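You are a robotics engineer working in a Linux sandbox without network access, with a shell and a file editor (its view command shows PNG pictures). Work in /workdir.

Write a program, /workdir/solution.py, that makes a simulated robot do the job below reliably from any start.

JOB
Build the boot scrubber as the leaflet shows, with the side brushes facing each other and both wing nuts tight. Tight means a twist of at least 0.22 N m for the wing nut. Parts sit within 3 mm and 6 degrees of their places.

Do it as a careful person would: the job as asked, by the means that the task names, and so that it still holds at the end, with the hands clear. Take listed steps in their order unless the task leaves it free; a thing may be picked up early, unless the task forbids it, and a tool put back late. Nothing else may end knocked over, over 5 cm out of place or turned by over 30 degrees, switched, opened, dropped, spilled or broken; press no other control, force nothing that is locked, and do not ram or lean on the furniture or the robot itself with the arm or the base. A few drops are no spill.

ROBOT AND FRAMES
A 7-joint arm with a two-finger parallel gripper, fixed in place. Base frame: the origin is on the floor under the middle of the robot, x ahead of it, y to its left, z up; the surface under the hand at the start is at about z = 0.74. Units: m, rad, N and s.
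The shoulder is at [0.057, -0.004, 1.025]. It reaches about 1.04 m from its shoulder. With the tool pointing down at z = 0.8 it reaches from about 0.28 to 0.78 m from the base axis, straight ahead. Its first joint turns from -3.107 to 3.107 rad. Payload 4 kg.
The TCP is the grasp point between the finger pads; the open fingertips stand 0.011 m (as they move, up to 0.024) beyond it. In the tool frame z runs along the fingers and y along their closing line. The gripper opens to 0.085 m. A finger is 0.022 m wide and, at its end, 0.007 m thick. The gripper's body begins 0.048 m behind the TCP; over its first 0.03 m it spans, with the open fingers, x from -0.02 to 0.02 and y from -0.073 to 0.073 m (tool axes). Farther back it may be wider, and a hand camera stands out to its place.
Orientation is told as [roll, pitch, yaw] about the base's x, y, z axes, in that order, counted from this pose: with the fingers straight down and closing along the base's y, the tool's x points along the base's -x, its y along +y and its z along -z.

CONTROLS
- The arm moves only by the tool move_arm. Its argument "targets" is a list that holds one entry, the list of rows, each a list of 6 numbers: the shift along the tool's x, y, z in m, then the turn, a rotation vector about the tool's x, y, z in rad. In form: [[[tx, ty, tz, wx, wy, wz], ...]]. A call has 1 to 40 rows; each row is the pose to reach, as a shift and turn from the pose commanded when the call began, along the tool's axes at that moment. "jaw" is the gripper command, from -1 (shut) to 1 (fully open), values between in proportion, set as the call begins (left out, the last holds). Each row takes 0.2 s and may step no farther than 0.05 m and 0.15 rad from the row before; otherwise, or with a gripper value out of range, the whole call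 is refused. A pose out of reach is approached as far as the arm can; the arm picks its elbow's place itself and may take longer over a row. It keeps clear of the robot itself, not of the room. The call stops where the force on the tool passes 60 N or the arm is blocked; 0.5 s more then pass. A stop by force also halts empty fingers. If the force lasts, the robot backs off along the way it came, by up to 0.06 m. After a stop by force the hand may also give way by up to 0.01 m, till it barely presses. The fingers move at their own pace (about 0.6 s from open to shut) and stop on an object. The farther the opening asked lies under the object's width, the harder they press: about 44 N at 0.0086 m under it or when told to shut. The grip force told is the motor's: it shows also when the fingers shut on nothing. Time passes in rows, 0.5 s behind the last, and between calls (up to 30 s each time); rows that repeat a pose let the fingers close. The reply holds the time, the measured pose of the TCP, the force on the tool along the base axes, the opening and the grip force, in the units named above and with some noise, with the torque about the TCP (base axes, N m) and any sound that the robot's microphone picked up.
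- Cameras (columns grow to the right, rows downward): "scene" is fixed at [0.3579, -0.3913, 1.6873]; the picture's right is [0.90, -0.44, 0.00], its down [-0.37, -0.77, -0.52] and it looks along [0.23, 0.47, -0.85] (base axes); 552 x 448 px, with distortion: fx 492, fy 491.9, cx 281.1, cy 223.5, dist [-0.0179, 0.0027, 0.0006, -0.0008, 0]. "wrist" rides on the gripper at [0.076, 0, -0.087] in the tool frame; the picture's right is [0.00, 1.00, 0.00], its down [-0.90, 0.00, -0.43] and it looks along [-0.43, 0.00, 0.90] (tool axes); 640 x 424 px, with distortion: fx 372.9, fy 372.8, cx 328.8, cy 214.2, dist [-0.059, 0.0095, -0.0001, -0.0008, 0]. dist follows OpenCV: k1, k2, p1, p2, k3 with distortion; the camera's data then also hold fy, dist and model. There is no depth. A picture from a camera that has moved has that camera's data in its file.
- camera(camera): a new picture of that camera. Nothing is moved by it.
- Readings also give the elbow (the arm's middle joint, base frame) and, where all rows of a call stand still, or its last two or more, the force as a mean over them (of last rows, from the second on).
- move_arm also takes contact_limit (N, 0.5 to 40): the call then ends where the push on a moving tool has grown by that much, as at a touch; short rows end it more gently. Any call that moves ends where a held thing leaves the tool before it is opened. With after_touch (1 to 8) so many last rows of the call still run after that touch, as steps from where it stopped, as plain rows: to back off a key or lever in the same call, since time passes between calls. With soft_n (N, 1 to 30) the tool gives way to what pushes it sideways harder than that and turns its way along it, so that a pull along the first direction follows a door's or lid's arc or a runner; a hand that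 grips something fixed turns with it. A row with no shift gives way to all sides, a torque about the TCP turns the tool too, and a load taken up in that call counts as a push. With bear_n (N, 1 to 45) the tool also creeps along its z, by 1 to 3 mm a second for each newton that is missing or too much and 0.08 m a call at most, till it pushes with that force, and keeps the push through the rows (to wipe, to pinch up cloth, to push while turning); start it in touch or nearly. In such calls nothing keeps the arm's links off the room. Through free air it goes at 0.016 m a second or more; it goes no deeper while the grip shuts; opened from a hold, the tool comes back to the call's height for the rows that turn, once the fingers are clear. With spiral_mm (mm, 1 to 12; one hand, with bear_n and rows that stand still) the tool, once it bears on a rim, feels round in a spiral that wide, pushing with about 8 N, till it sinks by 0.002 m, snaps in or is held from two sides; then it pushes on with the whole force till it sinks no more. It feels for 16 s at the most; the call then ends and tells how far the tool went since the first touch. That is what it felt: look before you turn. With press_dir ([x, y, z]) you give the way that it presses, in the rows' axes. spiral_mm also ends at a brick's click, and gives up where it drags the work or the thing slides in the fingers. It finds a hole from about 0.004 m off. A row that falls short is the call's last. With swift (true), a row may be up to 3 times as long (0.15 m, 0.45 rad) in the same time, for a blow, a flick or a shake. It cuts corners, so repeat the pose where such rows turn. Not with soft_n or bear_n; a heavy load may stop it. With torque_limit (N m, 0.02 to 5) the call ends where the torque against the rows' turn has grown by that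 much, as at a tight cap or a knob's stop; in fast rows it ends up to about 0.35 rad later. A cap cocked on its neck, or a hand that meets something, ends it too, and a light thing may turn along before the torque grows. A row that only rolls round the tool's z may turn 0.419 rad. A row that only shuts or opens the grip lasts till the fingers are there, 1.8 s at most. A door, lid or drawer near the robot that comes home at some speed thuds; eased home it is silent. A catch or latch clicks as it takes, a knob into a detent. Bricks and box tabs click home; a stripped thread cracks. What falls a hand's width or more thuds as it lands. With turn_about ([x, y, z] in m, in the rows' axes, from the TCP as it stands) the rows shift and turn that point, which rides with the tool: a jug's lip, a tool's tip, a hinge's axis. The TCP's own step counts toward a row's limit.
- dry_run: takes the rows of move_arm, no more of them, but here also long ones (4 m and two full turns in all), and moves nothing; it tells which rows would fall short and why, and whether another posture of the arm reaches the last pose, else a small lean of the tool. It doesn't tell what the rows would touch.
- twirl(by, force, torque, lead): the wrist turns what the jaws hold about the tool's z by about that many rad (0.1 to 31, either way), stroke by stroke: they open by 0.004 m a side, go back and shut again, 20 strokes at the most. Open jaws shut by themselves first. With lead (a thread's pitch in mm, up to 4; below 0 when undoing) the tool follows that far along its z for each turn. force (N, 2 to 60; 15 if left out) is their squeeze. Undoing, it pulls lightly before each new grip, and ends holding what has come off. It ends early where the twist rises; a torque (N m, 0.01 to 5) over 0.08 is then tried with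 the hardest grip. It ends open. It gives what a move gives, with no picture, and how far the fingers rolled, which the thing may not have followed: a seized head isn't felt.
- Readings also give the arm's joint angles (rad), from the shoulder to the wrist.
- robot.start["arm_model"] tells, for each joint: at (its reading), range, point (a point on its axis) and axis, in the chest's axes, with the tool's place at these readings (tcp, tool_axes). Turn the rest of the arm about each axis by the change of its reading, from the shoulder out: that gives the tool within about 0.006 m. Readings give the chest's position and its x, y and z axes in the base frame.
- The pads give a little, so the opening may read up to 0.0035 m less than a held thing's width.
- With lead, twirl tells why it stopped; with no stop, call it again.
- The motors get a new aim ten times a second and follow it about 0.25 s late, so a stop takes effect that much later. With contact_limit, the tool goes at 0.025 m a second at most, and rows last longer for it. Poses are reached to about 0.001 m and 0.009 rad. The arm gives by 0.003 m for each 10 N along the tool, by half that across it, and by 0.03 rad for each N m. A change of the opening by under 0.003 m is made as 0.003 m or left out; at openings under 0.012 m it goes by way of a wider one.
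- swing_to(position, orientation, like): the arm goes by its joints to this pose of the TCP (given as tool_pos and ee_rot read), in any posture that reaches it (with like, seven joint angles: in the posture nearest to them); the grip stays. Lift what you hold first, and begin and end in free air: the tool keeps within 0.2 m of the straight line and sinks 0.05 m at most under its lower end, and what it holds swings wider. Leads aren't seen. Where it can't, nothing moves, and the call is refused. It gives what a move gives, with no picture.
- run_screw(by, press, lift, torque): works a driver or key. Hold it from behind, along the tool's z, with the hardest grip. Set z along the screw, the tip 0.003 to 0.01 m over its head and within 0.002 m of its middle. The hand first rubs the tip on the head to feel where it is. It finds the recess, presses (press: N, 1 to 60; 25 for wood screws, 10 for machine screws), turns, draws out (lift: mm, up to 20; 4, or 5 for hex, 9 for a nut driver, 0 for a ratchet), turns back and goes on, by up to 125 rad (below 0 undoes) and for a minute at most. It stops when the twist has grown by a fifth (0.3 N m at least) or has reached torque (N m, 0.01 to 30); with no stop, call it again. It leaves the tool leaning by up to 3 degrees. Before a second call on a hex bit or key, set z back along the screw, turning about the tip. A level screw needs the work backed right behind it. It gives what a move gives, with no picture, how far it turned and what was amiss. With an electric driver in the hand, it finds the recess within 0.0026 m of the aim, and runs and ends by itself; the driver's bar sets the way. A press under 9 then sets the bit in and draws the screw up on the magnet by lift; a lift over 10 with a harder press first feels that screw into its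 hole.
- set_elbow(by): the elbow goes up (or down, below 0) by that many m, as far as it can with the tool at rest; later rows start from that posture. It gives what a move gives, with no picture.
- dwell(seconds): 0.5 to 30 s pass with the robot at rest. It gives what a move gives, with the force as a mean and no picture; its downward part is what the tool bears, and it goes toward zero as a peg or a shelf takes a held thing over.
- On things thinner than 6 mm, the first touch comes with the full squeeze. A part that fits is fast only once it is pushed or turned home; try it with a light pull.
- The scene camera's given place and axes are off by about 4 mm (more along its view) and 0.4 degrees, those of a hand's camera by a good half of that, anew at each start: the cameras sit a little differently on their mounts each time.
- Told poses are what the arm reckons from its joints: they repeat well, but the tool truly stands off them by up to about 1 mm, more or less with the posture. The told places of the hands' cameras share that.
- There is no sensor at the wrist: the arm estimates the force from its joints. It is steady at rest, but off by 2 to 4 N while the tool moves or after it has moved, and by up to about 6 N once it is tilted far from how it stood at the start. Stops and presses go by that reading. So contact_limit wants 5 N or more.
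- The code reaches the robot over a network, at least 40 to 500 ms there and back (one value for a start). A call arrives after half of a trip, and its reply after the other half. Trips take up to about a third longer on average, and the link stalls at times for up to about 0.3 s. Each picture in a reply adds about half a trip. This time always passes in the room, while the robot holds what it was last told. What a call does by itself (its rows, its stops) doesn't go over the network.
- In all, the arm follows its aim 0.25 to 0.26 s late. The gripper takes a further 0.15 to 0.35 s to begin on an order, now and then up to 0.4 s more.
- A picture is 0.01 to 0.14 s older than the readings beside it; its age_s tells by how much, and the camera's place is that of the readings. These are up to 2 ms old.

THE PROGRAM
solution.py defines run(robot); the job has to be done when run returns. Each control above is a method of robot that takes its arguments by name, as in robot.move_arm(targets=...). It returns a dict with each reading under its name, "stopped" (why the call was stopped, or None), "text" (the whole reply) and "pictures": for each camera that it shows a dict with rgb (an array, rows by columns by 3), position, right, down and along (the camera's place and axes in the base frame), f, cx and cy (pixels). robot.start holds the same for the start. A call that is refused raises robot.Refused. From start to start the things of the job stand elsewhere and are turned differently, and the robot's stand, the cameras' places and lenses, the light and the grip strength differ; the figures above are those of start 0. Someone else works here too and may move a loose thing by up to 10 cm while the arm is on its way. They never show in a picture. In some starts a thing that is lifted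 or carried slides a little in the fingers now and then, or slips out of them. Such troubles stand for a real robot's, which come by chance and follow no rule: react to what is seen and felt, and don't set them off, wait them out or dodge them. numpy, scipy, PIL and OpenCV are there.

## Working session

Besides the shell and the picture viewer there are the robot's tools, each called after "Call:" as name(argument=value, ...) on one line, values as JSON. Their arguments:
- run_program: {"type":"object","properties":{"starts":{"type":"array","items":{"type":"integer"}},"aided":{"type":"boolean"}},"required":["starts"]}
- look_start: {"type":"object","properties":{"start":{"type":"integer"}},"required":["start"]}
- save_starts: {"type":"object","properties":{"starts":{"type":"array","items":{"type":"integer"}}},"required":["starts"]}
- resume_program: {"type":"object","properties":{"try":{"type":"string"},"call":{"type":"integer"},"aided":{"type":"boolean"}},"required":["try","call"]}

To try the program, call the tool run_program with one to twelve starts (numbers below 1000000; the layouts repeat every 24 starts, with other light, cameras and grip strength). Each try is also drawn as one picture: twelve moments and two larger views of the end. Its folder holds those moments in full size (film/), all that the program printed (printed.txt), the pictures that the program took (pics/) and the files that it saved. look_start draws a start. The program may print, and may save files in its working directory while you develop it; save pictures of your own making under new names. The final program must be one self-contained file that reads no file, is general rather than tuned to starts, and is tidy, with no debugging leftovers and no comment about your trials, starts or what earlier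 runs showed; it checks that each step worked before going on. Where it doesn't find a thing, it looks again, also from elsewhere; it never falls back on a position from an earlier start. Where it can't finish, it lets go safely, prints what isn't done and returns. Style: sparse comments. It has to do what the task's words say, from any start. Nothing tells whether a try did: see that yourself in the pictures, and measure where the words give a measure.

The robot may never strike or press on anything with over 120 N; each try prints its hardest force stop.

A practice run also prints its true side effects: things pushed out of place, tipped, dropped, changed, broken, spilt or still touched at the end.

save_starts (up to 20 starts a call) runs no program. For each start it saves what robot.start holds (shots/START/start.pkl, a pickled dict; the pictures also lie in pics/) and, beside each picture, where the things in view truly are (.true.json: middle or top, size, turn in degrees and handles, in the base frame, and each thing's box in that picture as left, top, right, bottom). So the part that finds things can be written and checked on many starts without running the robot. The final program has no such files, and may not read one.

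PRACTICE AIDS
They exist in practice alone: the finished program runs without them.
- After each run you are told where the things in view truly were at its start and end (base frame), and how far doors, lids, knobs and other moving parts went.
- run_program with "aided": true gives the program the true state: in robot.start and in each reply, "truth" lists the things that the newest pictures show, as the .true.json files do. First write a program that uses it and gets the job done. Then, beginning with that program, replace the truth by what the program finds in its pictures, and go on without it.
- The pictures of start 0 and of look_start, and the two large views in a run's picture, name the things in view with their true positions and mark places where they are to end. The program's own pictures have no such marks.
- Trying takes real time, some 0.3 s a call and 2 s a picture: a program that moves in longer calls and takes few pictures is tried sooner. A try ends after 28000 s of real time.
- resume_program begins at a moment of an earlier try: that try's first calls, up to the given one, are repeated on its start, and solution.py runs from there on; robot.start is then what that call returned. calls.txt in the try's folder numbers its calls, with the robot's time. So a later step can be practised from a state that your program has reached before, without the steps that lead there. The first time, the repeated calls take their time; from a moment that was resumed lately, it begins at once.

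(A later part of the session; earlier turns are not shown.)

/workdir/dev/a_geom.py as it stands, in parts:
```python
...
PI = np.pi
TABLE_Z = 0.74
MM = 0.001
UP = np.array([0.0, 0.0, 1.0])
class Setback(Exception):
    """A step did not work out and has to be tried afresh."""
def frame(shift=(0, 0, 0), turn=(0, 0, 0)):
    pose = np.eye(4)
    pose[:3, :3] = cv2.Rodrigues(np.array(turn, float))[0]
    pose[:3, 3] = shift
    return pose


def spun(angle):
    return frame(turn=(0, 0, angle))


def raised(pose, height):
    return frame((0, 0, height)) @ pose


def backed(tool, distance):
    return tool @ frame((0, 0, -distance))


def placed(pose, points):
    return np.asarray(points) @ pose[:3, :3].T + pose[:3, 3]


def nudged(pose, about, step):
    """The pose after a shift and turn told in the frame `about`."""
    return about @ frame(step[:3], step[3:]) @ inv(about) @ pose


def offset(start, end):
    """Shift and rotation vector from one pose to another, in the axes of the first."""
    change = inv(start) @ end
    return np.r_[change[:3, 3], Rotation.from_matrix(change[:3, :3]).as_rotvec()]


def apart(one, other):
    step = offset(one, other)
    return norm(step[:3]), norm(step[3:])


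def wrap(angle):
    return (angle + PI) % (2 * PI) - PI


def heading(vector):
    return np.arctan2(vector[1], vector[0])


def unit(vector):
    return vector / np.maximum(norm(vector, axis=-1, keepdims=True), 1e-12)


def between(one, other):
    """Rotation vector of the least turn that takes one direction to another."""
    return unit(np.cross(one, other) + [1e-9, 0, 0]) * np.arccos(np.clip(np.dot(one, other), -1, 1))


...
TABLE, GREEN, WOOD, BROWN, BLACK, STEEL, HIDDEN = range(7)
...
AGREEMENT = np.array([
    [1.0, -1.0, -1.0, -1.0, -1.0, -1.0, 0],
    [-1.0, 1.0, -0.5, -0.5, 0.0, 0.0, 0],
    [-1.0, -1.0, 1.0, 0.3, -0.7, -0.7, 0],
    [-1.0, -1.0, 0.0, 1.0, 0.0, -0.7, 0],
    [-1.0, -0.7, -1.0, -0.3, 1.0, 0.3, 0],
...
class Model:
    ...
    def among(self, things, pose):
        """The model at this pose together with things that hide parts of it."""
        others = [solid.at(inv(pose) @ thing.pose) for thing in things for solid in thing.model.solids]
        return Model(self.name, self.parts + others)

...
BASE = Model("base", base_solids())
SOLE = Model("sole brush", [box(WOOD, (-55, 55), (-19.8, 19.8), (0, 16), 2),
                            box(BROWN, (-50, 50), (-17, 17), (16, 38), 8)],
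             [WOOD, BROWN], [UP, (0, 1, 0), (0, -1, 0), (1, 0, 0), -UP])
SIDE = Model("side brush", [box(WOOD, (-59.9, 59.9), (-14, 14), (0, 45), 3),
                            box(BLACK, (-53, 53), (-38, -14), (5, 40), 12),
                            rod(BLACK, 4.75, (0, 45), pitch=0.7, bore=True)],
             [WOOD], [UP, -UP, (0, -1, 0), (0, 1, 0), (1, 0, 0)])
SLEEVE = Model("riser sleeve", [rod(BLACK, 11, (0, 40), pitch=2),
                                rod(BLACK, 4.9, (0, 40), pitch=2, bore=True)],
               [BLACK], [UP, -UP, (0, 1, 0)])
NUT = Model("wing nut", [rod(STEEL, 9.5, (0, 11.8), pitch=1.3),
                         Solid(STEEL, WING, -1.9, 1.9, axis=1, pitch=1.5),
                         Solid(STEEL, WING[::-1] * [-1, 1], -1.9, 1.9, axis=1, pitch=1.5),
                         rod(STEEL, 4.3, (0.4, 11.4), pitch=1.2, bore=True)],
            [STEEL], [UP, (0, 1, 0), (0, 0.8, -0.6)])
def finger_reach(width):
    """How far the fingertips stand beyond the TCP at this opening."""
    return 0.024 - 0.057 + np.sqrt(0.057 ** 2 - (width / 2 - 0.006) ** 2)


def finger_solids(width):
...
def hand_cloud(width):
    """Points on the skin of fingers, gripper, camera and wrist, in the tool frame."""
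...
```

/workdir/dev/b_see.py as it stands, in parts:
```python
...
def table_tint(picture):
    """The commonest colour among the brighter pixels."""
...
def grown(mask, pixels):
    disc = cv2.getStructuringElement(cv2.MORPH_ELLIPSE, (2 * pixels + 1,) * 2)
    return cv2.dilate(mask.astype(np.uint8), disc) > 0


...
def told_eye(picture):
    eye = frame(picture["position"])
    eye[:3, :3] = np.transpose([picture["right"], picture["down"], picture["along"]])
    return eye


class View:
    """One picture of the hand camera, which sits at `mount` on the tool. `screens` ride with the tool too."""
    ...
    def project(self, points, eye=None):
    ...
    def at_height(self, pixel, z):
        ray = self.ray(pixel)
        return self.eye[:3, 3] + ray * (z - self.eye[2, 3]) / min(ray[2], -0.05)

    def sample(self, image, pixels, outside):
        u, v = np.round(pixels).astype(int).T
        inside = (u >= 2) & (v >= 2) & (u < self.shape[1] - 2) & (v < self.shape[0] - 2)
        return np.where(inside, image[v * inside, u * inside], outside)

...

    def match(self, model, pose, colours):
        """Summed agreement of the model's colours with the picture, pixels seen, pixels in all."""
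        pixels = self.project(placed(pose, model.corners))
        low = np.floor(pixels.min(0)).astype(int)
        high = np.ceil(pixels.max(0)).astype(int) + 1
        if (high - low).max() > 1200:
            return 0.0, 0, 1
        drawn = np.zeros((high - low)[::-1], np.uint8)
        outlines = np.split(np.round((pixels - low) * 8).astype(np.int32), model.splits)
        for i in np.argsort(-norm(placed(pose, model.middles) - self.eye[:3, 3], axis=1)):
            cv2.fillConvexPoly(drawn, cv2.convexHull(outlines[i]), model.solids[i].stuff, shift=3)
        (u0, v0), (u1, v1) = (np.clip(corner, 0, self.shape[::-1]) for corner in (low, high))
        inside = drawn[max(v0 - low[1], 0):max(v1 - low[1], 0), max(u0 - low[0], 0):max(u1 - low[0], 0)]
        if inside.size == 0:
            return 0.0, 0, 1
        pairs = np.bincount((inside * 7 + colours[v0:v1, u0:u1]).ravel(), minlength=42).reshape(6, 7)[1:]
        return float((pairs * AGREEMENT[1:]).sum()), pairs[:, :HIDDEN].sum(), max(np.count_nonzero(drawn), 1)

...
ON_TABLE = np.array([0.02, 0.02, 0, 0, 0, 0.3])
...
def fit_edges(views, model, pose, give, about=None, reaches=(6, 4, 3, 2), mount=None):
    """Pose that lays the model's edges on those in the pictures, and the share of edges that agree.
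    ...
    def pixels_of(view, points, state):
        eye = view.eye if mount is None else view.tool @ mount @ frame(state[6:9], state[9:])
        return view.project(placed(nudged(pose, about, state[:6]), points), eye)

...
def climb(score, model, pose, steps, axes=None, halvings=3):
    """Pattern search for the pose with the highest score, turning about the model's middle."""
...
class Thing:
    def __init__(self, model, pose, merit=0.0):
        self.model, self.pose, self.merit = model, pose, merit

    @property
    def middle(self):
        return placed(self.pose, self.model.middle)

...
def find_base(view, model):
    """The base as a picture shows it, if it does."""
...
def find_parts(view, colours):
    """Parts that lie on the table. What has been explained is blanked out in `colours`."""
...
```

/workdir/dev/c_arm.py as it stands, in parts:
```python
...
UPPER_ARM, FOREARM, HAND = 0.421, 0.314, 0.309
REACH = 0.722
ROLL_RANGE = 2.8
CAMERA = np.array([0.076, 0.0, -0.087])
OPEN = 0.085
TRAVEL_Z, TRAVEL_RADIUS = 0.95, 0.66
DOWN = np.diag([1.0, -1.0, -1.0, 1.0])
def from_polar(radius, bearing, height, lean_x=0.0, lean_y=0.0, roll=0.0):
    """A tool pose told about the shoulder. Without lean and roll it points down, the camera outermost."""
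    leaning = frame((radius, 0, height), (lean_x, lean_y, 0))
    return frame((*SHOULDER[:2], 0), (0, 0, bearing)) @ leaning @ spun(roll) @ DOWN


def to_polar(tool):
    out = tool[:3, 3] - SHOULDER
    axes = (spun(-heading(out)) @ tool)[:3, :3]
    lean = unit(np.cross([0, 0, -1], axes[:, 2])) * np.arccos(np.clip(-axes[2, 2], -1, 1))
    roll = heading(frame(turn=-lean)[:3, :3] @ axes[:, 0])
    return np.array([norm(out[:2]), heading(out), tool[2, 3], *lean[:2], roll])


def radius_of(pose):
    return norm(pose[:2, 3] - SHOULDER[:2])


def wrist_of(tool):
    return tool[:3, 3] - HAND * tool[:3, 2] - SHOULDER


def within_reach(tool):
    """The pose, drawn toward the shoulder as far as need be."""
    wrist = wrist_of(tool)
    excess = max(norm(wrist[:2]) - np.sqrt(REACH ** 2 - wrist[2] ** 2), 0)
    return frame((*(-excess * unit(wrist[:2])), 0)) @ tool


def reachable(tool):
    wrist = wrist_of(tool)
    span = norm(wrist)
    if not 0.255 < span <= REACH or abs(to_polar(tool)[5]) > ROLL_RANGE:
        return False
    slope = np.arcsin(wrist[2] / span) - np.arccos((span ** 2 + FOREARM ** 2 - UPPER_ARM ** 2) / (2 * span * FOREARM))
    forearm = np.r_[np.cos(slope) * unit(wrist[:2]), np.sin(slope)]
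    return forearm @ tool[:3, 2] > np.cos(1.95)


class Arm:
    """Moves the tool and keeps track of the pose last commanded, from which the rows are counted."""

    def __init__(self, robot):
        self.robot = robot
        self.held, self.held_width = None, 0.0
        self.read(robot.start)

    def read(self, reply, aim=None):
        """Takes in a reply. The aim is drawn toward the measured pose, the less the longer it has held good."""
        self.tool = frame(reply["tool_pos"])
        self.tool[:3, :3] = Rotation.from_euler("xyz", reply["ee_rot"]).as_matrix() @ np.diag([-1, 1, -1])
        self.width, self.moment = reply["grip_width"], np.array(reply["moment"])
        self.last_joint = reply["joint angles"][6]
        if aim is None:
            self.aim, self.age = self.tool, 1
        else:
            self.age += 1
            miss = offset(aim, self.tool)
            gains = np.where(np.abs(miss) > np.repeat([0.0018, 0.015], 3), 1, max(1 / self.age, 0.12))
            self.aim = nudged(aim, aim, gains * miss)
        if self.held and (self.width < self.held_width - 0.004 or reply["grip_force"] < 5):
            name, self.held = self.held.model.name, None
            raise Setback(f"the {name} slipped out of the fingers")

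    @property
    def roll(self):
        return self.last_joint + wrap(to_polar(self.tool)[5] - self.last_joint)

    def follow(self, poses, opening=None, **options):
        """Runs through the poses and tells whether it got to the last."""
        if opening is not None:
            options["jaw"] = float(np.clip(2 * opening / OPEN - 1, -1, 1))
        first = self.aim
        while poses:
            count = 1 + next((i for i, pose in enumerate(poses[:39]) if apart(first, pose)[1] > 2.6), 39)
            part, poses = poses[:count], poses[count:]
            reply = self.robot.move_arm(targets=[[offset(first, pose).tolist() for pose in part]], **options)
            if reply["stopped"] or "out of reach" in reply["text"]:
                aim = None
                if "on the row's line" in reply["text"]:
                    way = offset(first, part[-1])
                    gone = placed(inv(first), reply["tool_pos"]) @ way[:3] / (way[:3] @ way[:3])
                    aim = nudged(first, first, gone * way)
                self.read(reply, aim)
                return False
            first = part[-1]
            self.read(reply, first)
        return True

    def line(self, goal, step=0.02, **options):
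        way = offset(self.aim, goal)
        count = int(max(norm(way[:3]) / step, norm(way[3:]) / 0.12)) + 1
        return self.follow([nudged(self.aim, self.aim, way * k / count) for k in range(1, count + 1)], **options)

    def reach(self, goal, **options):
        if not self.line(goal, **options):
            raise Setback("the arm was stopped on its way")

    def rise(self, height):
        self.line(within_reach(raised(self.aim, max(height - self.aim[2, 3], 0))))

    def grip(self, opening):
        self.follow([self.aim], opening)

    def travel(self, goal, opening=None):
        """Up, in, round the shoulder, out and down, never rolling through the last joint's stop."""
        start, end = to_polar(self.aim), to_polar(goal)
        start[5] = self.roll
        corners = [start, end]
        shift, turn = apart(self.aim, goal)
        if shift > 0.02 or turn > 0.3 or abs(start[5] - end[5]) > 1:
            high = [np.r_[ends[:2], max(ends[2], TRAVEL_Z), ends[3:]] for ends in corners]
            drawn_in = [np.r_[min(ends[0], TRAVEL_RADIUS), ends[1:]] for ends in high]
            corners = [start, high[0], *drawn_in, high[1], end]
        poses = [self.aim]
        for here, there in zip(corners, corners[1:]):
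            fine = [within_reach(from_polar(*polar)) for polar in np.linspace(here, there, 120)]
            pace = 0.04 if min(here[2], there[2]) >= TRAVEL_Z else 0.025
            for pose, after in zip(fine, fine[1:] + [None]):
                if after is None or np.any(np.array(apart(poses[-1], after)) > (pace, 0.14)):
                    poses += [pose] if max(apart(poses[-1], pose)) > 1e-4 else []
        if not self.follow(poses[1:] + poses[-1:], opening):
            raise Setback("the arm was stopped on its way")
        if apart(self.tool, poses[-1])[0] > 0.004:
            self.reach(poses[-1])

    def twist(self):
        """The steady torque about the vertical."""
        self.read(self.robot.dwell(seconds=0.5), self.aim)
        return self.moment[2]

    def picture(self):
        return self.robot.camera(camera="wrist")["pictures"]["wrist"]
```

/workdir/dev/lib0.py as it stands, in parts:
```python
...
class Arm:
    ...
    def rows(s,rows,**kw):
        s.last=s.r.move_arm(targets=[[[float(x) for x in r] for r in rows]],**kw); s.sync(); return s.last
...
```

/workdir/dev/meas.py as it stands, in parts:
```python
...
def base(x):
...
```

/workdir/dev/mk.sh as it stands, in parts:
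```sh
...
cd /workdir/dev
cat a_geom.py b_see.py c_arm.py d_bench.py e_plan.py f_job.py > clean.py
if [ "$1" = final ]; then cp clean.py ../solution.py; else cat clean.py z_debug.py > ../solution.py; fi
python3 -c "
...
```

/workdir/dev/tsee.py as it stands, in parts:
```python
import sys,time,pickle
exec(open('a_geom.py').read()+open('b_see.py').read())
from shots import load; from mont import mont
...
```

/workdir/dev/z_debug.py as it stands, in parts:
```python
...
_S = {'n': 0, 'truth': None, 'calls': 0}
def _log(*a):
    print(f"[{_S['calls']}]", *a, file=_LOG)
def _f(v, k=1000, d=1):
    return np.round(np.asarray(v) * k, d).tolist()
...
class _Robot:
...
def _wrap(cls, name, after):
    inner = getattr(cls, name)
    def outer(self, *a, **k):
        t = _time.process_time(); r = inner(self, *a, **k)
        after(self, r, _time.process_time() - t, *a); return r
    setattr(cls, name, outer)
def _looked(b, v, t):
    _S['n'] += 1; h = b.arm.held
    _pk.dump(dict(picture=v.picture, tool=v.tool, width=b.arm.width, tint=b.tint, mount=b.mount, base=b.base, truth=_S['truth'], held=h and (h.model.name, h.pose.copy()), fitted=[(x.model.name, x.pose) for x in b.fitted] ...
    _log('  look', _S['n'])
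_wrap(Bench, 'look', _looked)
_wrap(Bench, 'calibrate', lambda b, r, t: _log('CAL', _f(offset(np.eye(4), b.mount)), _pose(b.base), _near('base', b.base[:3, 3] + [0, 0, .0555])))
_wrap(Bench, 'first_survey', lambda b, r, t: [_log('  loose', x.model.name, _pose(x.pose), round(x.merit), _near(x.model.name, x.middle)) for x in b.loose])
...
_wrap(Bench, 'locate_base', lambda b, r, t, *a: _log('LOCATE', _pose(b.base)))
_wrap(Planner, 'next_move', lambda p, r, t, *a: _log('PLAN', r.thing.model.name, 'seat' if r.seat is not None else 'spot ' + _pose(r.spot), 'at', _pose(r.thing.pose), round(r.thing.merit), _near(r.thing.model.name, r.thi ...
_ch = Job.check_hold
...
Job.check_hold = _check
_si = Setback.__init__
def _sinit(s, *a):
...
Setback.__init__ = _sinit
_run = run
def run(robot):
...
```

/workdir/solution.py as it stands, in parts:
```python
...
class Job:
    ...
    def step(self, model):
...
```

```bash
cd /workdir/dev; python3 - <<'E'
s=open('c_arm.py').read()
head=s[:s.index('class Arm:')]
head=head.replace('''    lean = unit(np.cross([0, 0, -1], axes[:, 2])) * np.arccos(np.clip(-axes[2, 2], -1, 1))
''','''    lean = between(-UP, axes[:, 2])
''')
head=head.replace('''def reachable(tool):
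    wrist = wrist_of(tool)
    span = norm(wrist)
    if not 0.255 < span <= REACH or abs(to_polar(tool)[5]) > ROLL_RANGE:
        return False
    slope = np.arcsin(wrist[2] / span) - np.arccos((span ** 2 + FOREARM ** 2 - UPPER_ARM ** 2) / (2 * span * FOREARM))
    forearm = np.r_[np.cos(slope) * unit(wrist[:2]), np.sin(slope)]
    return forearm @ tool[:3, 2] > np.cos(1.95)
''','''def reachable(tool):
    """Whether the arm gets there with its elbow up and its wrist joints short of their stops."""
    wrist = wrist_of(tool)
    span = norm(wrist)
    if not 0.255 < span < REACH + 1e-6:
        return False
    slope = np.arcsin(wrist[2] / span) - np.arccos((span ** 2 + FOREARM ** 2 - UPPER_ARM ** 2) / (2 * span * FOREARM))
    forearm = np.r_[np.cos(slope) * unit(wrist[:2]), np.sin(slope)]
    _, _, _, sideways, _, roll = to_polar(tool)
    return forearm @ tool[:3, 2] > np.cos(1.95) and abs(roll) + 0.7 * abs(sideways) < ROLL_RANGE
''')
body='''class Arm:
    """Moves the tool and keeps track of the aim: the pose last commanded, from which the rows are counted."""

    def __init__(self, robot):
        self.robot = robot
        self.held = None
        self.read(robot.start)

    def read(self, reply, aim=None):
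        self.tool = frame(reply["tool_pos"])
        self.tool[:3, :3] = Rotation.from_euler("xyz", reply["ee_rot"]).as_matrix() @ np.diag([-1, 1, -1])
        self.aim, self.trust = (self.tool, 1) if aim is None else (aim, self.trust)
        self.width, self.moment = reply["grip_width"], np.array(reply["moment"])
        self.last_joint = reply["joint angles"][6]
        if self.held:
            name, before, self.held.width = self.held.model.name, self.held.width, self.width
            if self.width < 0.002 or reply["grip_force"] < 5:
                self.held = None
                raise Setback(f"the {name} slipped out of the fingers")
            if abs(self.width - before) > 0.004:
                raise Setback(f"the {name} is coming loose")

    def settle(self):
        """In free air, draws the aim toward the measured pose; the less, the longer it has held good."""
        self.trust = min(self.trust + 1, 4)
        miss = offset(self.aim, self.tool)
        gains = np.where(np.abs(miss) > np.repeat([0.0018, 0.015], 3), 1, 1 / self.trust)
        self.aim = nudged(self.aim, self.aim, gains * miss)

    @property
    def roll(self):
        return self.last_joint + wrap(to_polar(self.tool)[5] - self.last_joint)

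    def follow(self, poses, opening=None, **options):
        """Runs through the poses and tells whether it got to the last."""
        if opening is not None:
            options["jaw"] = float(np.clip(2 * opening / OPEN - 1, -1, 1))
        while poses:
            first = self.aim
            count = next((max(i, 1) for i, pose in enumerate(poses[:40]) if apart(first, pose)[1] > 3.135), 40)
            part, poses = poses[:count], poses[count:]
            reply = self.robot.move_arm(targets=[[offset(first, pose).tolist() for pose in part]], **options)
            arrived = not reply["stopped"] and "out of reach" not in reply["text"]
            aim = part[-1] if arrived and "bear_n" not in options else None
            if "on the row's line" in reply["text"]:
                way = offset(first, part[-1])
                aim = nudged(first, first, way * (placed(inv(first), reply["tool_pos"]) @ way[:3]) / (way[:3] @ way[:3]))
            self.read(reply, aim)
            if not arrived:
                return False
        return True

    def line(self, goal, **options):
        way = offset(self.aim, goal)
        count = int(max(norm(way[:3]) / 0.02, norm(way[3:]) / 0.12)) + 1
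        return self.follow([nudged(self.aim, self.aim, way * k / count) for k in range(1, count + 1)], **options)

    def reach(self, goal, **options):
        if not self.line(goal, **options):
            raise Setback("the arm was stopped on its way")
        self.settle()

    def rise(self, height):
        self.line(within_reach(raised(self.aim, max(height - self.aim[2, 3], 0))))

    def grip(self, opening):
        self.follow([self.aim], opening)

    def spin(self, angle, **options):
        """Rolls the tool about its own axis, counter-clockwise as seen from above."""
        steps = np.linspace(0, -angle, 2 + int(abs(angle) / 0.21))[1:]
        return self.follow([self.aim @ spun(step) for step in steps], **options)

    def route(self, goal, floor):
        """Corners of a way up, in, round the shoulder, out and down that never rolls through the last joint's stop."""
        start, end = np.r_[to_polar(self.aim)[:5], self.roll], to_polar(goal)
        shift, turn = apart(self.aim, goal)
        if shift < 0.02 and turn < 0.3 and abs(start[5] - end[5]) < 1:
            return [np.linspace(start, end, 10)]
        corners = [start, *(np.r_[min(ends[0], TRAVEL_RADIUS), ends[1:]] for ends in (start, end)), end]
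        way = np.vstack([np.linspace(*leg, count) for *leg, count in zip(corners, corners[1:], (30, 90, 30))])
        way[:, 2] = np.maximum(way[:, 2], [floor(from_polar(*polar)) for polar in way])
        gone = np.r_[0, np.cumsum(norm(np.diff(way, axis=0) * [1, 0.55, 0, 0.1, 0.1, 0.06], axis=1))]
        way[:, 2] = (way[:, 2] - 1.5 * np.abs(gone - gone[:, None])).max(1)
        return [np.linspace(start, way[0], 40), way, np.linspace(way[-1], end, 40)]

    def travel(self, goal, opening=None, floor=lambda tool: TRAVEL_Z):
        """Goes to the goal; on the way the TCP keeps above what `floor` gives for each pose."""
        poses = []
        for leg in self.route(goal, floor):
            fine = [within_reach(from_polar(*polar)) for polar in leg]
            for pose, after in zip(fine, fine[1:]):
                pace = 0.025 if self.held or pose[2, 3] < TRAVEL_Z - MM else 0.04
                last = poses[-1] if poses else self.aim
                if np.any(np.array(apart(last, after)) > (pace, 0.14)):
                    poses.append(pose)
            poses.append(fine[-1])
        if not self.follow(poses + poses[-1:], opening):
            raise Setback("the arm was stopped on its way")
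        self.settle()
        if apart(self.tool, poses[-1])[0] > 0.004:
            self.reach(poses[-1])

    def twist(self):
        """The steady torque about the vertical."""
        self.read(self.robot.dwell(seconds=0.5), self.aim)
        return self.moment[2]

    def picture(self):
        return self.robot.camera(camera="wrist")["pictures"]["wrist"]


'''
open('c_arm.py','w').write(head+body)
E
```

```text
(no output)
```

```bash
cd /workdir/dev; python3 - <<'E'
s=open('a_geom.py').read()
s=s.replace('''def nudged(pose, about, step):
    """The pose after a shift and turn told in the frame `about`."""
    return about @ frame(step[:3], step[3:]) @ inv(about) @ pose
''','''def stepped(pose, step):
    return pose @ frame(step[:3], step[3:])


def nudged(pose, about, step):
    """The pose after a shift and turn told in the frame `about`."""
    return stepped(about, step) @ inv(about) @ pose
''')
open('a_geom.py','w').write(s)
s=open('b_see.py').read()
s=s.replace("view.tool @ mount @ frame(state[6:9], state[9:])","view.tool @ stepped(mount, state[6:])").replace("mount @ frame(state[6:9], state[9:])","stepped(mount, state[6:])")
open('b_see.py','w').write(s)

s=open('c_arm.py').read()
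s=s.replace("        self.held = None\n        self.read(robot.start)","        self.held, self.width, self.trust = None, OPEN, 1\n        self.read(robot.start)")
s=s.replace('''        self.width, self.moment = reply["grip_width"], np.array(reply["moment"])
        self.last_joint = reply["joint angles"][6]
        if self.held:
            name, before, self.held.width = self.held.model.name, self.held.width, self.width
''','''        before, self.width = self.width, reply["grip_width"]
        self.moment, self.last_joint = np.array(reply["moment"]), reply["joint angles"][6]
        if self.held:
            name = self.held.model.name
''')
s=s.replace("self.aim = nudged(self.aim, self.aim, gains * miss)","self.aim = stepped(self.aim, gains * miss)")
a=s.index('    def follow('); b=s.index('    def reach(')
s=s[:a]+'''    def send(self, rows, opening=None, **options):
        """Makes one call and tells whether it got to its last row."""
        if opening is not None:
            options["jaw"] = float(np.clip(2 * opening / OPEN - 1, -1, 1))
        reply = self.robot.move_arm(targets=[np.asarray(rows).tolist()], **options)
        arrived = not reply["stopped"] and "out of reach" not in reply["text"]
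        way, aim = rows[-1], None
        if "on the row's line" in reply["text"]:
            aim = stepped(self.aim, way * (placed(inv(self.aim), reply["tool_pos"]) @ way[:3]) / (way[:3] @ way[:3]))
        elif arrived and "bear_n" not in options:
            aim = stepped(self.aim, way)
        self.read(reply, aim)
        return arrived

    def line(self, goal, **options):
        way = offset(self.aim, goal)
        return self.send(np.linspace(0, way, 2 + int(max(norm(way[:3]) / 0.02, norm(way[3:]) / 0.12)))[1:], **options)

'''+s[b:]
s=s.replace("        self.follow([self.aim], opening)","        self.send(np.zeros((1, 6)), opening)")
s=s.replace('''    def spin(self, angle, **options):
        """Rolls the tool about its own axis, counter-clockwise as seen from above."""
        steps = np.linspace(0, -angle, 2 + int(abs(angle) / 0.21))[1:]
        return self.follow([self.aim @ spun(step) for step in steps], **options)
''','''    def spin(self, angle, sink=0.0, **options):
        """Rolls the tool about its own axis, clockwise as seen from behind."""
        return self.send(np.linspace(0, [0, 0, sink, 0, 0, angle], 2 + int(abs(angle) / 0.21))[1:], **options)
''')
s=s.replace('''        if not self.follow(poses + poses[-1:], opening):
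            raise Setback("the arm was stopped on its way")
        self.settle()
        if apart(self.tool, poses[-1])[0] > 0.004:
            self.reach(poses[-1])
''','''        goal = poses[-1]
        while poses:
            count = next((i for i, pose in enumerate(poses[:40]) if apart(self.aim, pose)[1] > 2.6), 40)
            if not self.send([offset(self.aim, pose) for pose in poses[:count]], opening):
                raise Setback("the arm was stopped on its way")
            poses = poses[count:]
        self.settle()
        if apart(self.tool, goal)[0] > 0.004:
            self.reach(goal)
''')
open('c_arm.py','w').write(s)
E
cat > d_bench.py <<'E'
# ---------------------------------------------------------------- what is known of the table

# Camera places over the table: radius and bearing from the shoulder, outward lean.
SURVEY = [(0.46, -0.26, 0.0), (0.70, -0.42, 0.12), (0.70, 0.21, 0.12), (0.70, 0.84, 0.12), (0.46, 0.61, 0.0)]
SECOND_SURVEY = [(0.40, 1.2, 0.0), (0.66, 1.2, 0.2), (0.72, 0.52, 0.3), (0.72, -0.1, 0.3), (0.66, -0.8, 0.2),
                 (0.40, -0.8, 0.0), (0.36, 0.2, 0.0), (0.56, 0.2, 0.0)]
CELL, MAP_CORNER, MAP_SHAPE = 0.005, np.array([-0.2, -0.9]), (320, 400)
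BASE_GIVE = np.array([0.004, 0.004, 0.001, 0.002, 0.002, 0.03])
CARRY_HEIGHT = 0.055


def lookout(radius, bearing, lean):
    return from_polar(radius, bearing, 1.22, lean_y=-0.44 - lean) @ frame(-CAMERA)


def cells_of(points):
    cells = np.round((np.asarray(points)[..., :2] - MAP_CORNER) / CELL).astype(np.int32)
    return tuple(np.clip(cells, 0, np.array(MAP_SHAPE) - 1).T)


def relief_of(things):
    """A map of how high these things rise over the table."""
    heights = np.zeros(MAP_SHAPE, np.float32)
    for solid in sorted((solid for thing in things for solid in thing.solids), key=lambda s: s.corners[:, 2].max()):
        outline = cv2.convexHull(np.column_stack(cells_of(solid.corners)[::-1]).astype(np.int32))
        cv2.fillConvexPoly(heights, outline, float(solid.corners[:, 2].max() - TABLE_Z))
    return heights


def distances_within(mask):
    return CELL * cv2.distanceTransform(mask.astype(np.uint8), cv2.DIST_L2, 5)


class Bench:
    """The base, the parts fitted to it (in its frame), the loose parts, and what else rises from the table."""

    def __init__(self, arm):
        self.arm = arm
        eye = told_eye(arm.robot.start["pictures"]["wrist"])
        self.tint, self.mount = None, stepped(np.eye(4), offset(arm.tool, eye))
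        self.base, self.fitted, self.loose = None, [], []
        self.bare = np.zeros(MAP_SHAPE, bool)
        self.skyline = np.zeros(MAP_SHAPE)

    @property
    def assembly(self):
        return BASE.among(self.fitted, np.eye(4))

    @property
    def things(self):
        return [Thing(self.assembly, self.base)] + self.loose

    def count(self, model):
        return sum(thing.model is model for thing in self.loose + self.fitted)

    def look(self):
        picture, held = self.arm.picture(), self.arm.held
        self.tint = table_tint(picture) if self.tint is None else self.tint
        screens = finger_solids(self.arm.width) + (held.solids if held else [])
        return View(picture, self.arm.tool, screens, self.tint, self.mount)

    def again(self, view, screens=None):
        return View(view.picture, view.tool, screens or view.screens, self.tint, self.mount)

    def look_from(self, tool):
        self.arm.travel(within_reach(tool), None if self.arm.held else OPEN)
        return self.look()

    def over_base(self, height, roll):
        return from_polar(*to_polar(self.base)[:2], height, roll=roll)

    def facing(self, point, roll):
        """A tool pose from which the camera sees the point from close by, if there is one."""
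        radius, bearing, height = to_polar(frame(point))[:3]
        for lean, distance in product((0, 0.15, 0.3, 0.45, 0.6, 0.8), (0.25, 0.29)):
            tool = from_polar(radius, bearing, height, lean_y=-lean, roll=roll)
            tool = tool @ frame(-placed(self.mount, [0, 0, distance]))
            if reachable(tool) and self.clearance(placed(tool, hand_cloud(OPEN)), self.things) > 0.02:
                return tool
        return None

    def first_survey(self):
        places = SURVEY if self.arm.tool[1, 3] < 0 else SURVEY[::-1]
        views = [self.look_from(lookout(*place)) for place in places]
        self.locate_base(views)
        self.calibrate()
        for view in views:
            self.note(self.again(view))

    def locate_base(self, views=()):
        found = [base for base in (find_base(view, self.assembly) for view in views) if base]
        places = [] if self.base is None else [self.over_base(1.1, 0.0)]
        for tool in places + [lookout(*place) for place in SURVEY + SECOND_SURVEY]:
            if not found:
                found = list(filter(None, [find_base(self.look_from(tool), self.assembly)]))
        if not found:
            raise Setback("the base is nowhere to be seen")
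        pose = max(found, key=lambda base: base.merit).pose
        flipped = self.base is not None and pose[:3, 0] @ self.base[:3, 0] < 0
        self.base = pose @ spun(PI * flipped)

    def calibrate(self):
        """Finds how the camera truly sits on the hand, from pictures of the base taken all round."""
        told = self.mount
        for _ in range(3):
            views = [self.look_from(self.over_base(height, roll))
                     for height, roll in ((0.95, -2.1), (1.02, -0.7), (0.92, 0.8), (0.97, 2.2))]
            self.base, self.mount = fit_edges(views, BASE, self.base, ON_TABLE, reaches=(12, 8, 5, 3, 2, 2), mount=told)
            if all(fit_edges([self.again(view)], BASE, self.base, BASE_GIVE / 100, reaches=(2,))[1] > 0.35
                   for view in views):
                return
            self.mount = told
            self.locate_base(views[-1:])
        raise Setback("the pictures of the base do not agree")

    def refit_base(self, view):
        """Brings the base's pose up to date from a close picture; tells whether it showed well enough."""
        assembly = self.assembly
        _, rough = climb(lambda pose: view.match(assembly, pose, view.colours)[0], BASE, self.base,
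                         (0.016, 0.016, 0, 0, 0, 0.12), halvings=4)
        fits = [fit_edges([view], assembly, pose, BASE_GIVE, reaches=(7, 4, 3, 2)) for pose in (self.base, rough)]
        pose, share = fits[1] if fits[1][1] > fits[0][1] + 0.05 else fits[0]
        good = share > 0.35 and view.agreement(assembly, pose)[0] > 0.6
        if good:
            self.base = frame(pose[:3, 3], (0, 0, heading(pose[:3, 0])))
        return good

    def revise(self, view):
        """Forgets the parts that a picture shows to be gone, and seeks the base if it has moved."""
        agreement, sight = view.agreement(self.assembly, self.base)
        if sight > 0.15 and agreement < 0.4:
            self.locate_base([view])
        colours = view.unexplained(self.things[:1])
        for thing in list(self.loose):
            agreement, seen, whole = view.match(thing.model, thing.pose, colours)
            if seen > 0.5 * whole and agreement < (-0.1 if thing.model is NUT else 0.2) * seen:
                self.loose.remove(thing)

    def note(self, view):
        """Updates the loose parts and the map of bare table from a picture."""
        self.revise(view)
        colours = view.colours.copy()
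        for thing in self.things[:1] + [thing for thing in self.loose if thing.examined]:
            colours[grown(view.cover(thing.model.solids, thing.pose), 4)] = HIDDEN
        for thing in self.loose:
            thing.merit *= 0.9
        rivals, self.loose = self.loose + find_parts(view, colours), []
        for thing in sorted(rivals, key=lambda thing: (not thing.examined, -thing.merit)):
            if not any(thing.overlaps(other) for other in self.loose):
                self.loose.append(thing)
        self.map_table(view)

    def map_table(self, view):
        """What has never shown as bare table is taken to rise steeply from its outline."""
        cells = np.insert(np.indices(MAP_SHAPE).reshape(2, -1).T * CELL + MAP_CORNER, 2, TABLE_Z, 1)
        self.bare |= view.sample((view.colours == TABLE) & view.top, view.project(cells), False).reshape(MAP_SHAPE)
        unknown = ~self.bare & (relief_of(self.things) == 0)
        unknown = cv2.morphologyEx(unknown.astype(np.uint8), cv2.MORPH_OPEN, np.ones((9, 9), np.uint8))
        self.bare |= unknown == 0
        self.skyline = np.minimum(3 * distances_within(unknown), 0.3)

    def clearance(self, points, things):
        """The least gap between the points and the table, what rises from it, and these things."""
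        gap = (points[:, 2] - TABLE_Z - self.skyline[cells_of(points)]).min() + 0.003
        points = points[points[:, 2] < TABLE_Z + 0.17]
        for thing in things:
            local = placed(inv(thing.pose), points)
            local = local[np.all(np.abs(local - thing.model.middle) < thing.model.size / 2 + 0.03, axis=1)]
            if len(local):
                gap = min(gap, *(solid.distance(local).min() for solid in thing.model.solids))
        return gap

    def carry(self, goal):
        """Takes the held part to the goal, well over everything on the way but no higher."""
        held, disc = self.arm.held, cv2.getStructuringElement(cv2.MORPH_ELLIPSE, (11, 11))
        relief = np.maximum(cv2.dilate(relief_of(self.things), disc), self.skyline)
        lowest = TABLE_Z + np.maximum(relief + 0.02, CARRY_HEIGHT)
        load = np.vstack([placed(held.pose, held.model.cloud), hand_cloud(round(self.arm.width, 3))[::3]])

        def floor(tool):
            points = placed(tool, load)
            return min(tool[2, 3] + (lowest[cells_of(points)] - points[:, 2]).max(), TRAVEL_Z + 0.03)

        self.arm.travel(within_reach(goal), floor=floor)

E
cat > drop_exp.py <<'E'

def run(robot):
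    rng = np.random.default_rng(int(abs(robot.start['tool_pos'][1]) * 1e4) + SEED)
    robot = _Robot(robot); arm = Arm(robot); bench = Bench(arm); bench.first_survey(); n = 0
    def truth_things():
        return _S['truth'] or []
    order = [NUT, SLEEVE, SOLE, SIDE, NUT, SLEEVE, SOLE, SIDE, NUT, NUT, SLEEVE, SOLE]
    for model in order:
      try:
        c = [t for t in bench.loose if t.model is model and not t.examined and radius_of(t.pose) < 0.7]
        if not c: continue
        t = c[0]; w = model.size[1]
        def tools(t):
            ft = t.pose @ frame((0, model.middle[1], 0))
            out = []
            for a in ((0, PI) if model is not SLEEVE else np.arange(8) * PI / 4):
                tool = backed(ft @ spun(a) @ frame((0, 0, 0.004 if model is NUT else 0.012)) @ DOWN, finger_reach(w))
                if reachable(tool) and bench.clearance(placed(tool, hand_cloud(round(min(w + .026, OPEN), 3))), bench.things) > 0.003: out.append(tool)
            return sorted(out, key=lambda x: abs(to_polar(x)[5]))
        if not tools(t): continue
        bench.note(bench.look_from(backed(tools(t)[0], 0.11)))
        c = [x for x in bench.loose if x.model is model and norm(x.middle - t.middle) < 0.03]
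        if not c or not tools(c[0]): continue
        t = c[0]; tool = tools(t)[0]
        arm.travel(backed(tool, 0.1), min(w + .026, OPEN)); arm.line(tool, contact_limit=12); arm.grip(0); bench.loose.remove(t)
        arm.held = Thing(model, inv(arm.tool) @ t.pose)
        if rng.random() < 0.45:
            p = placed(bench.base, [rng.uniform(-.09, .09), rng.uniform(-.05, .05), 0]); z = 0.91
        else:
            for _ in range(200):
                p = from_polar(rng.uniform(.38, .66), rng.uniform(-.5, .9), 0.74)[:3, 3]
                if distances_within((relief_of(bench.things) == 0) & (bench.skyline == 0))[cells_of(p)] > 0.09: break
            z = rng.uniform(.84, .88)
        r, b, _ = to_polar(frame(p))[:3]
        goal = from_polar(r, b, z, rng.uniform(-.6, .6), rng.uniform(-.7, 0), rng.uniform(-1.5, 1.5))
        try:
            bench.carry(goal); arm.held = None; arm.grip(OPEN)
        except Setback: arm.held = None; arm.grip(OPEN)
        arm.rise(0.95)
        here = to_polar(arm.tool); v = bench.look_from(lookout(np.clip(here[0], .36, .72), here[1], 0)); first = _S['n']
        c = [x for x in truth_things() if model.name in x['name'] and all(norm(np.array(x['centre']) - k.middle) > 0.015 for k in bench.loose if k.model is model)]
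        if not c: _log('LOST', model.name); continue
        x = min(c, key=lambda x: norm(np.array(x['centre']) - p)); q = np.array(x['centre'])
        at = v.at_height(v.project(q[None])[0], TABLE_Z + 0.02) + [*rng.normal(0, .005, 2), 0]
        for roll in (-2, 0, 2):
            f = bench.facing(at, roll)
            if f is not None: v = bench.look_from(f)
        _log('CASE', first, _S['n'], model.name.replace(' ', '_'), _f(at, 1, 4), x['centre'], x['yaw'], x['tilt'])
        if x['tilt'] < 3 and q[2] < 0.765 and bench.clearance(q[None], bench.things[:1]) > 0.03: bench.note(v)
        else:
            bench.loose.append(Thing(model, frame(q - model.middle))); bench.loose[-1].examined = True
      except Setback as e:
        arm.held = None; arm.grip(OPEN); arm.rise(0.95)
      except Exception: _log(_tb.format_exc()); print(_tb.format_exc()[-400:]); return
E
python3 - <<'E'
s=open('b_see.py').read()
s=s.replace('''    def __init__(self, model, pose, merit=0.0):
        self.model, self.pose, self.merit = model, pose, merit
''','''    """A model at a pose. `merit` tells how well one picture showed it; an examined thing was fitted to several."""

    def __init__(self, model, pose, merit=0.0, examined=False):
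        self.model, self.pose, self.merit, self.examined = model, pose, merit, examined
''')
s=s.replace('''    @property
    def stands(self):
        return self.pose[2, 2] > 0.99 and abs(self.pose[2, 3] - TABLE_Z) < 0.004
''','''    @property
    def upright(self):
        return self.pose[2, 2] > 0.995

    def overlaps(self, other):
        return norm(self.middle - other.middle) < (self.model.size.min() + other.model.size.min()) / 2.4
''')
s=s.replace('''    def match(self, model, pose, colours):''','''    def unexplained(self, things):
        """The colours, less those that these things account for. The base's plate stays, as a background."""
        colours = self.colours.copy()
        solids = [solid for thing in things for solid in thing.solids if solid.corners[:, 2].max() > TABLE_Z + 0.02]
        for stuff in range(GREEN, HIDDEN):
            cover = grown(self.cover([solid for solid in solids if solid.stuff == stuff], np.eye(4)), 4)
            colours[cover & (AGREEMENT[stuff][self.colours] > 0)] = HIDDEN
        return colours

    def match(self, model, pose, colours):''')
open('b_see.py','w').write(s)
d=open('z_debug.py').read()
a=d.index("_wrap(Planner"); b=d.index("_si = Setback")
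open('z_log.py','w').write((d[:a]+d[b:d.index('_run = run')]).replace("_f(offset(np.eye(4), b.mount))","_f(b.mount[:3, 3] - CAMERA)").replace("loose=[(x.model.name, x.pose, x.merit)","loose=[(x.model.name, x.pose, -1 if x.examined else x.merit)"))
E
(cat a_geom.py b_see.py c_arm.py d_bench.py z_log.py; echo "SEED = 0"; cat drop_exp.py) > ../solution.py; python3 -c "
exec(open('../solution.py').read().split('# ==== dev')[0])"
```

```text
(no output)
```

Call:
run_program(starts=[7,8,9,11,14,17], aided=true)

```text
start 7: the program ran to its end; ended at 298 s after 117 calls; force stops 0; side effects: none; picture: runs/015_start7/film.png
truly, at the start (base frame, m): scrubber base middle [0.436, 0.128, 0.795], turned -103.0 degrees; sole brush middle [0.684, 0.496, 0.759], turned 13.0 degrees; riser sleeve middle [0.59, 0.438, 0.76], turned 177.0 degrees; side brush middle [0.582, 0.611, 0.762], turned -149.0 degrees; sole brush middle [0.668, 0.084, 0.759], turned 153.0 degrees; riser sleeve middle [0.694, 0.18, 0.76], turned -4.0 degrees; side brush middle [0.483, -0.148, 0.762], turned 8.0 degrees; wing nut middle [0.357, 0.36, 0.751], turned -90.0 degrees; wing nut middle [0.624, 0.27, 0.751], turned 149.0 degrees
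truly, at the end (base frame, m): scrubber base middle [0.436, 0.128, 0.795], turned -103.0 degrees; sole brush middle [0.684, 0.496, 0.759], turned 13.0 degrees; riser sleeve middle [0.596, 0.493, 0.76], turned 176.0 degrees; side brush middle [0.582, 0.611, 0.762], turned -149.0 degrees; sole brush middle [0.44, 0.42, 0.759], turned -179.0 degrees; riser sleeve middle [0.568, 0.119, 0.75], turned 75.0 degrees; side brush middle [0.569, -0.205, 0.762], turned 40.0 degrees; wing nut middle [0.46, 0.192, 0.763], turned 32.0 degrees; wing nut middle [0.729, 0.278, 0.751], turned 57.0 degrees; leaflet middle [0.909, 0.105, 0.873], turned -90.0 degrees
setback: the riser sleeve slipped out of the fingers
setback: the arm was stopped on its way

start 8: the program ran to its end; ended at 226 s after 100 calls; force stops 0; side effects: none; picture: runs/015_start8/film.png
truly, at the start (base frame, m): scrubber base middle [0.645, 0.143, 0.795], turned -114.0 degrees; sole brush middle [0.669, 0.407, 0.759], turned 113.0 degrees; riser sleeve middle [0.601, 0.532, 0.76], turned 26.0 degrees; side brush middle [0.496, 0.522, 0.762], turned 97.0 degrees; sole brush middle [0.611, -0.258, 0.759], turned 31.0 degrees; riser sleeve middle [0.5, 0.085, 0.76], turned -124.0 degrees; side brush middle [0.646, -0.107, 0.762], turned -2.0 degrees; wing nut middle [0.364, 0.342, 0.751], turned -159.0 degrees; wing nut middle [0.484, 0.032, 0.751], turned -95.0 degrees
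truly, at the end (base frame, m): scrubber base middle [0.645, 0.143, 0.795], turned -114.0 degrees; sole brush middle [0.669, 0.407, 0.759], turned 113.0 degrees; riser sleeve middle [0.601, 0.532, 0.76], turned 26.0 degrees; side brush middle [0.676, 0.116, 0.781], turned 164.0 degrees; sole brush middle [0.772, 0.001, 0.759], turned 90.0 degrees; riser sleeve middle [0.47, 0.145, 0.75], turned 133.0 degrees; side brush middle [0.773, 0.144, 0.772], turned 145.0 degrees; wing nut middle [0.54, 0.024, 0.749], turned 134.0 degrees; wing nut middle [0.484, 0.032, 0.751], turned -95.0 degrees; leaflet middle [0.89, 0.148, 0.873], turned -90.0 degrees

start 9: the program ran to its end; ended at 314 s after 131 calls; force stops 0; side effects: none; picture: runs/015_start9/film.png
truly, at the start (base frame, m): scrubber base middle [0.62, 0.189, 0.795], turned -84.0 degrees; sole brush middle [0.812, 0.494, 0.759], turned 33.0 degrees; riser sleeve middle [0.487, 0.252, 0.76], turned 28.0 degrees; side brush middle [0.6, 0.577, 0.762], turned 65.0 degrees; sole brush middle [0.646, -0.094, 0.759], turned 83.0 degrees; riser sleeve middle [0.551, -0.001, 0.76], turned 94.0 degrees; side brush middle [0.442, 0.084, 0.762], turned -17.0 degrees; wing nut middle [0.544, 0.409, 0.751], turned 14.0 degrees; wing nut middle [0.42, 0.215, 0.751], turned -153.0 degrees
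truly, at the end (base frame, m): scrubber base middle [0.62, 0.189, 0.795], turned -84.0 degrees; sole brush middle [0.812, 0.494, 0.759], turned 33.0 degrees; riser sleeve middle [0.712, 0.248, 0.75], turned 139.0 degrees; side brush middle [0.6, 0.577, 0.762], turned 65.0 degrees; sole brush middle [0.693, -0.081, 0.759], turned 94.0 degrees; riser sleeve middle [0.497, 0.151, 0.75], turned 74.0 degrees; side brush middle [0.626, 0.124, 0.785], turned 96.0 degrees; wing nut middle [0.485, 0.339, 0.751], turned 4.0 degrees; wing nut middle [0.618, 0.18, 0.761], turned -125.0 degrees; leaflet middle [0.837, 0.192, 0.873], turned -96.0 degrees
setback: the wing nut slipped out of the fingers

start 11: the program ran to its end; ended at 223 s after 92 calls; force stops 0; side effects: none; picture: runs/015_start11/film.png
truly, at the start (base frame, m): scrubber base middle [0.649, 0.029, 0.795], turned -51.0 degrees; sole brush middle [0.645, 0.373, 0.759], turned 18.0 degrees; riser sleeve middle [0.601, 0.264, 0.76], turned 6.0 degrees; side brush middle [0.725, 0.487, 0.762], turned 99.0 degrees; sole brush middle [0.76, -0.161, 0.759], turned -15.0 degrees; riser sleeve middle [0.514, -0.152, 0.76], turned -12.0 degrees; side brush middle [0.714, -0.349, 0.762], turned -132.0 degrees; wing nut middle [0.466, 0.266, 0.751], turned -79.0 degrees; wing nut middle [0.589, -0.159, 0.751], turned 133.0 degrees
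truly, at the end (base frame, m): scrubber base middle [0.649, 0.029, 0.795], turned -51.0 degrees; sole brush middle [0.505, 0.409, 0.759], turned -28.0 degrees; riser sleeve middle [0.601, 0.264, 0.76], turned 6.0 degrees; side brush middle [0.725, 0.487, 0.762], turned 99.0 degrees; sole brush middle [0.76, -0.161, 0.759], turned -15.0 degrees; riser sleeve middle [0.649, -0.022, 0.767], turned 96.0 degrees; side brush middle [0.714, -0.349, 0.762], turned -132.0 degrees; wing nut middle [0.506, -0.109, 0.748], turned 30.0 degrees; wing nut middle [0.602, -0.103, 0.751], turned 144.0 degrees; leaflet middle [0.919, 0.166, 0.873], turned -93.0 degrees
setback: the wing nut slipped out of the fingers
setback: the sole brush slipped out of the fingers
setback: the arm was stopped on its way
setback: the arm was stopped on its way
setback: the arm was stopped on its way

start 14: the program ran to its end; ended at 246 s after 101 calls; force stops 0; side effects: none; picture: runs/015_start14/film.png
truly, at the start (base frame, m): scrubber base middle [0.557, 0.09, 0.795], turned 19.0 degrees; sole brush middle [0.878, 0.365, 0.759], turned -173.0 degrees; riser sleeve middle [0.726, 0.011, 0.76], turned -37.0 degrees; side brush middle [0.532, 0.327, 0.762], turned 152.0 degrees; sole brush middle [0.782, 0.167, 0.759], turned -78.0 degrees; riser sleeve middle [0.644, -0.143, 0.76], turned -149.0 degrees; side brush middle [0.7, -0.302, 0.762], turned -166.0 degrees; wing nut middle [0.709, 0.316, 0.751], turned 1.0 degrees; wing nut middle [0.735, -0.065, 0.751], turned 74.0 degrees
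truly, at the end (base frame, m): scrubber base middle [0.557, 0.09, 0.795], turned 19.0 degrees; sole brush middle [0.878, 0.365, 0.759], turned -173.0 degrees; riser sleeve middle [0.576, 0.224, 0.75], turned -168.0 degrees; side brush middle [0.414, 0.323, 0.762], turned 103.0 degrees; sole brush middle [0.782, 0.167, 0.759], turned -78.0 degrees; riser sleeve middle [0.507, 0.107, 0.767], turned -173.0 degrees; side brush middle [0.647, -0.028, 0.766], turned -143.0 degrees; wing nut middle [0.709, 0.316, 0.751], turned 1.0 degrees; wing nut middle [0.548, 0.089, 0.761], turned 76.0 degrees; leaflet middle [1.013, 0.047, 0.873], turned -91.0 degrees

start 17: the program ran to its end; ended at 255 s after 101 calls; force stops 0; side effects: none; picture: runs/015_start17/film.png
truly, at the start (base frame, m): scrubber base middle [0.536, 0.046, 0.795], turned -168.0 degrees; sole brush middle [0.7, 0.312, 0.759], turned 60.0 degrees; riser sleeve middle [0.522, 0.216, 0.76], turned -81.0 degrees; side brush middle [0.434, 0.248, 0.762], turned 155.0 degrees; sole brush middle [0.538, -0.377, 0.759], turned -17.0 degrees; riser sleeve middle [0.74, 0.043, 0.76], turned -10.0 degrees; side brush middle [0.662, -0.134, 0.762], turned 146.0 degrees; wing nut middle [0.638, 0.501, 0.751], turned 56.0 degrees; wing nut middle [0.799, -0.236, 0.751], turned -90.0 degrees
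truly, at the end (base frame, m): scrubber base middle [0.536, 0.046, 0.795], turned -168.0 degrees; sole brush middle [0.7, 0.312, 0.759], turned 60.0 degrees; riser sleeve middle [0.586, -0.215, 0.75], turned 54.0 degrees; side brush middle [0.587, 0.339, 0.762], turned -173.0 degrees; sole brush middle [0.405, 0.397, 0.76], turned 160.0 degrees; riser sleeve middle [0.54, 0.042, 0.767], turned 17.0 degrees; side brush middle [0.424, 0.222, 0.762], turned 147.0 degrees; wing nut middle [0.638, 0.501, 0.751], turned 56.0 degrees; wing nut middle [0.799, -0.236, 0.751], turned -90.0 degrees
```

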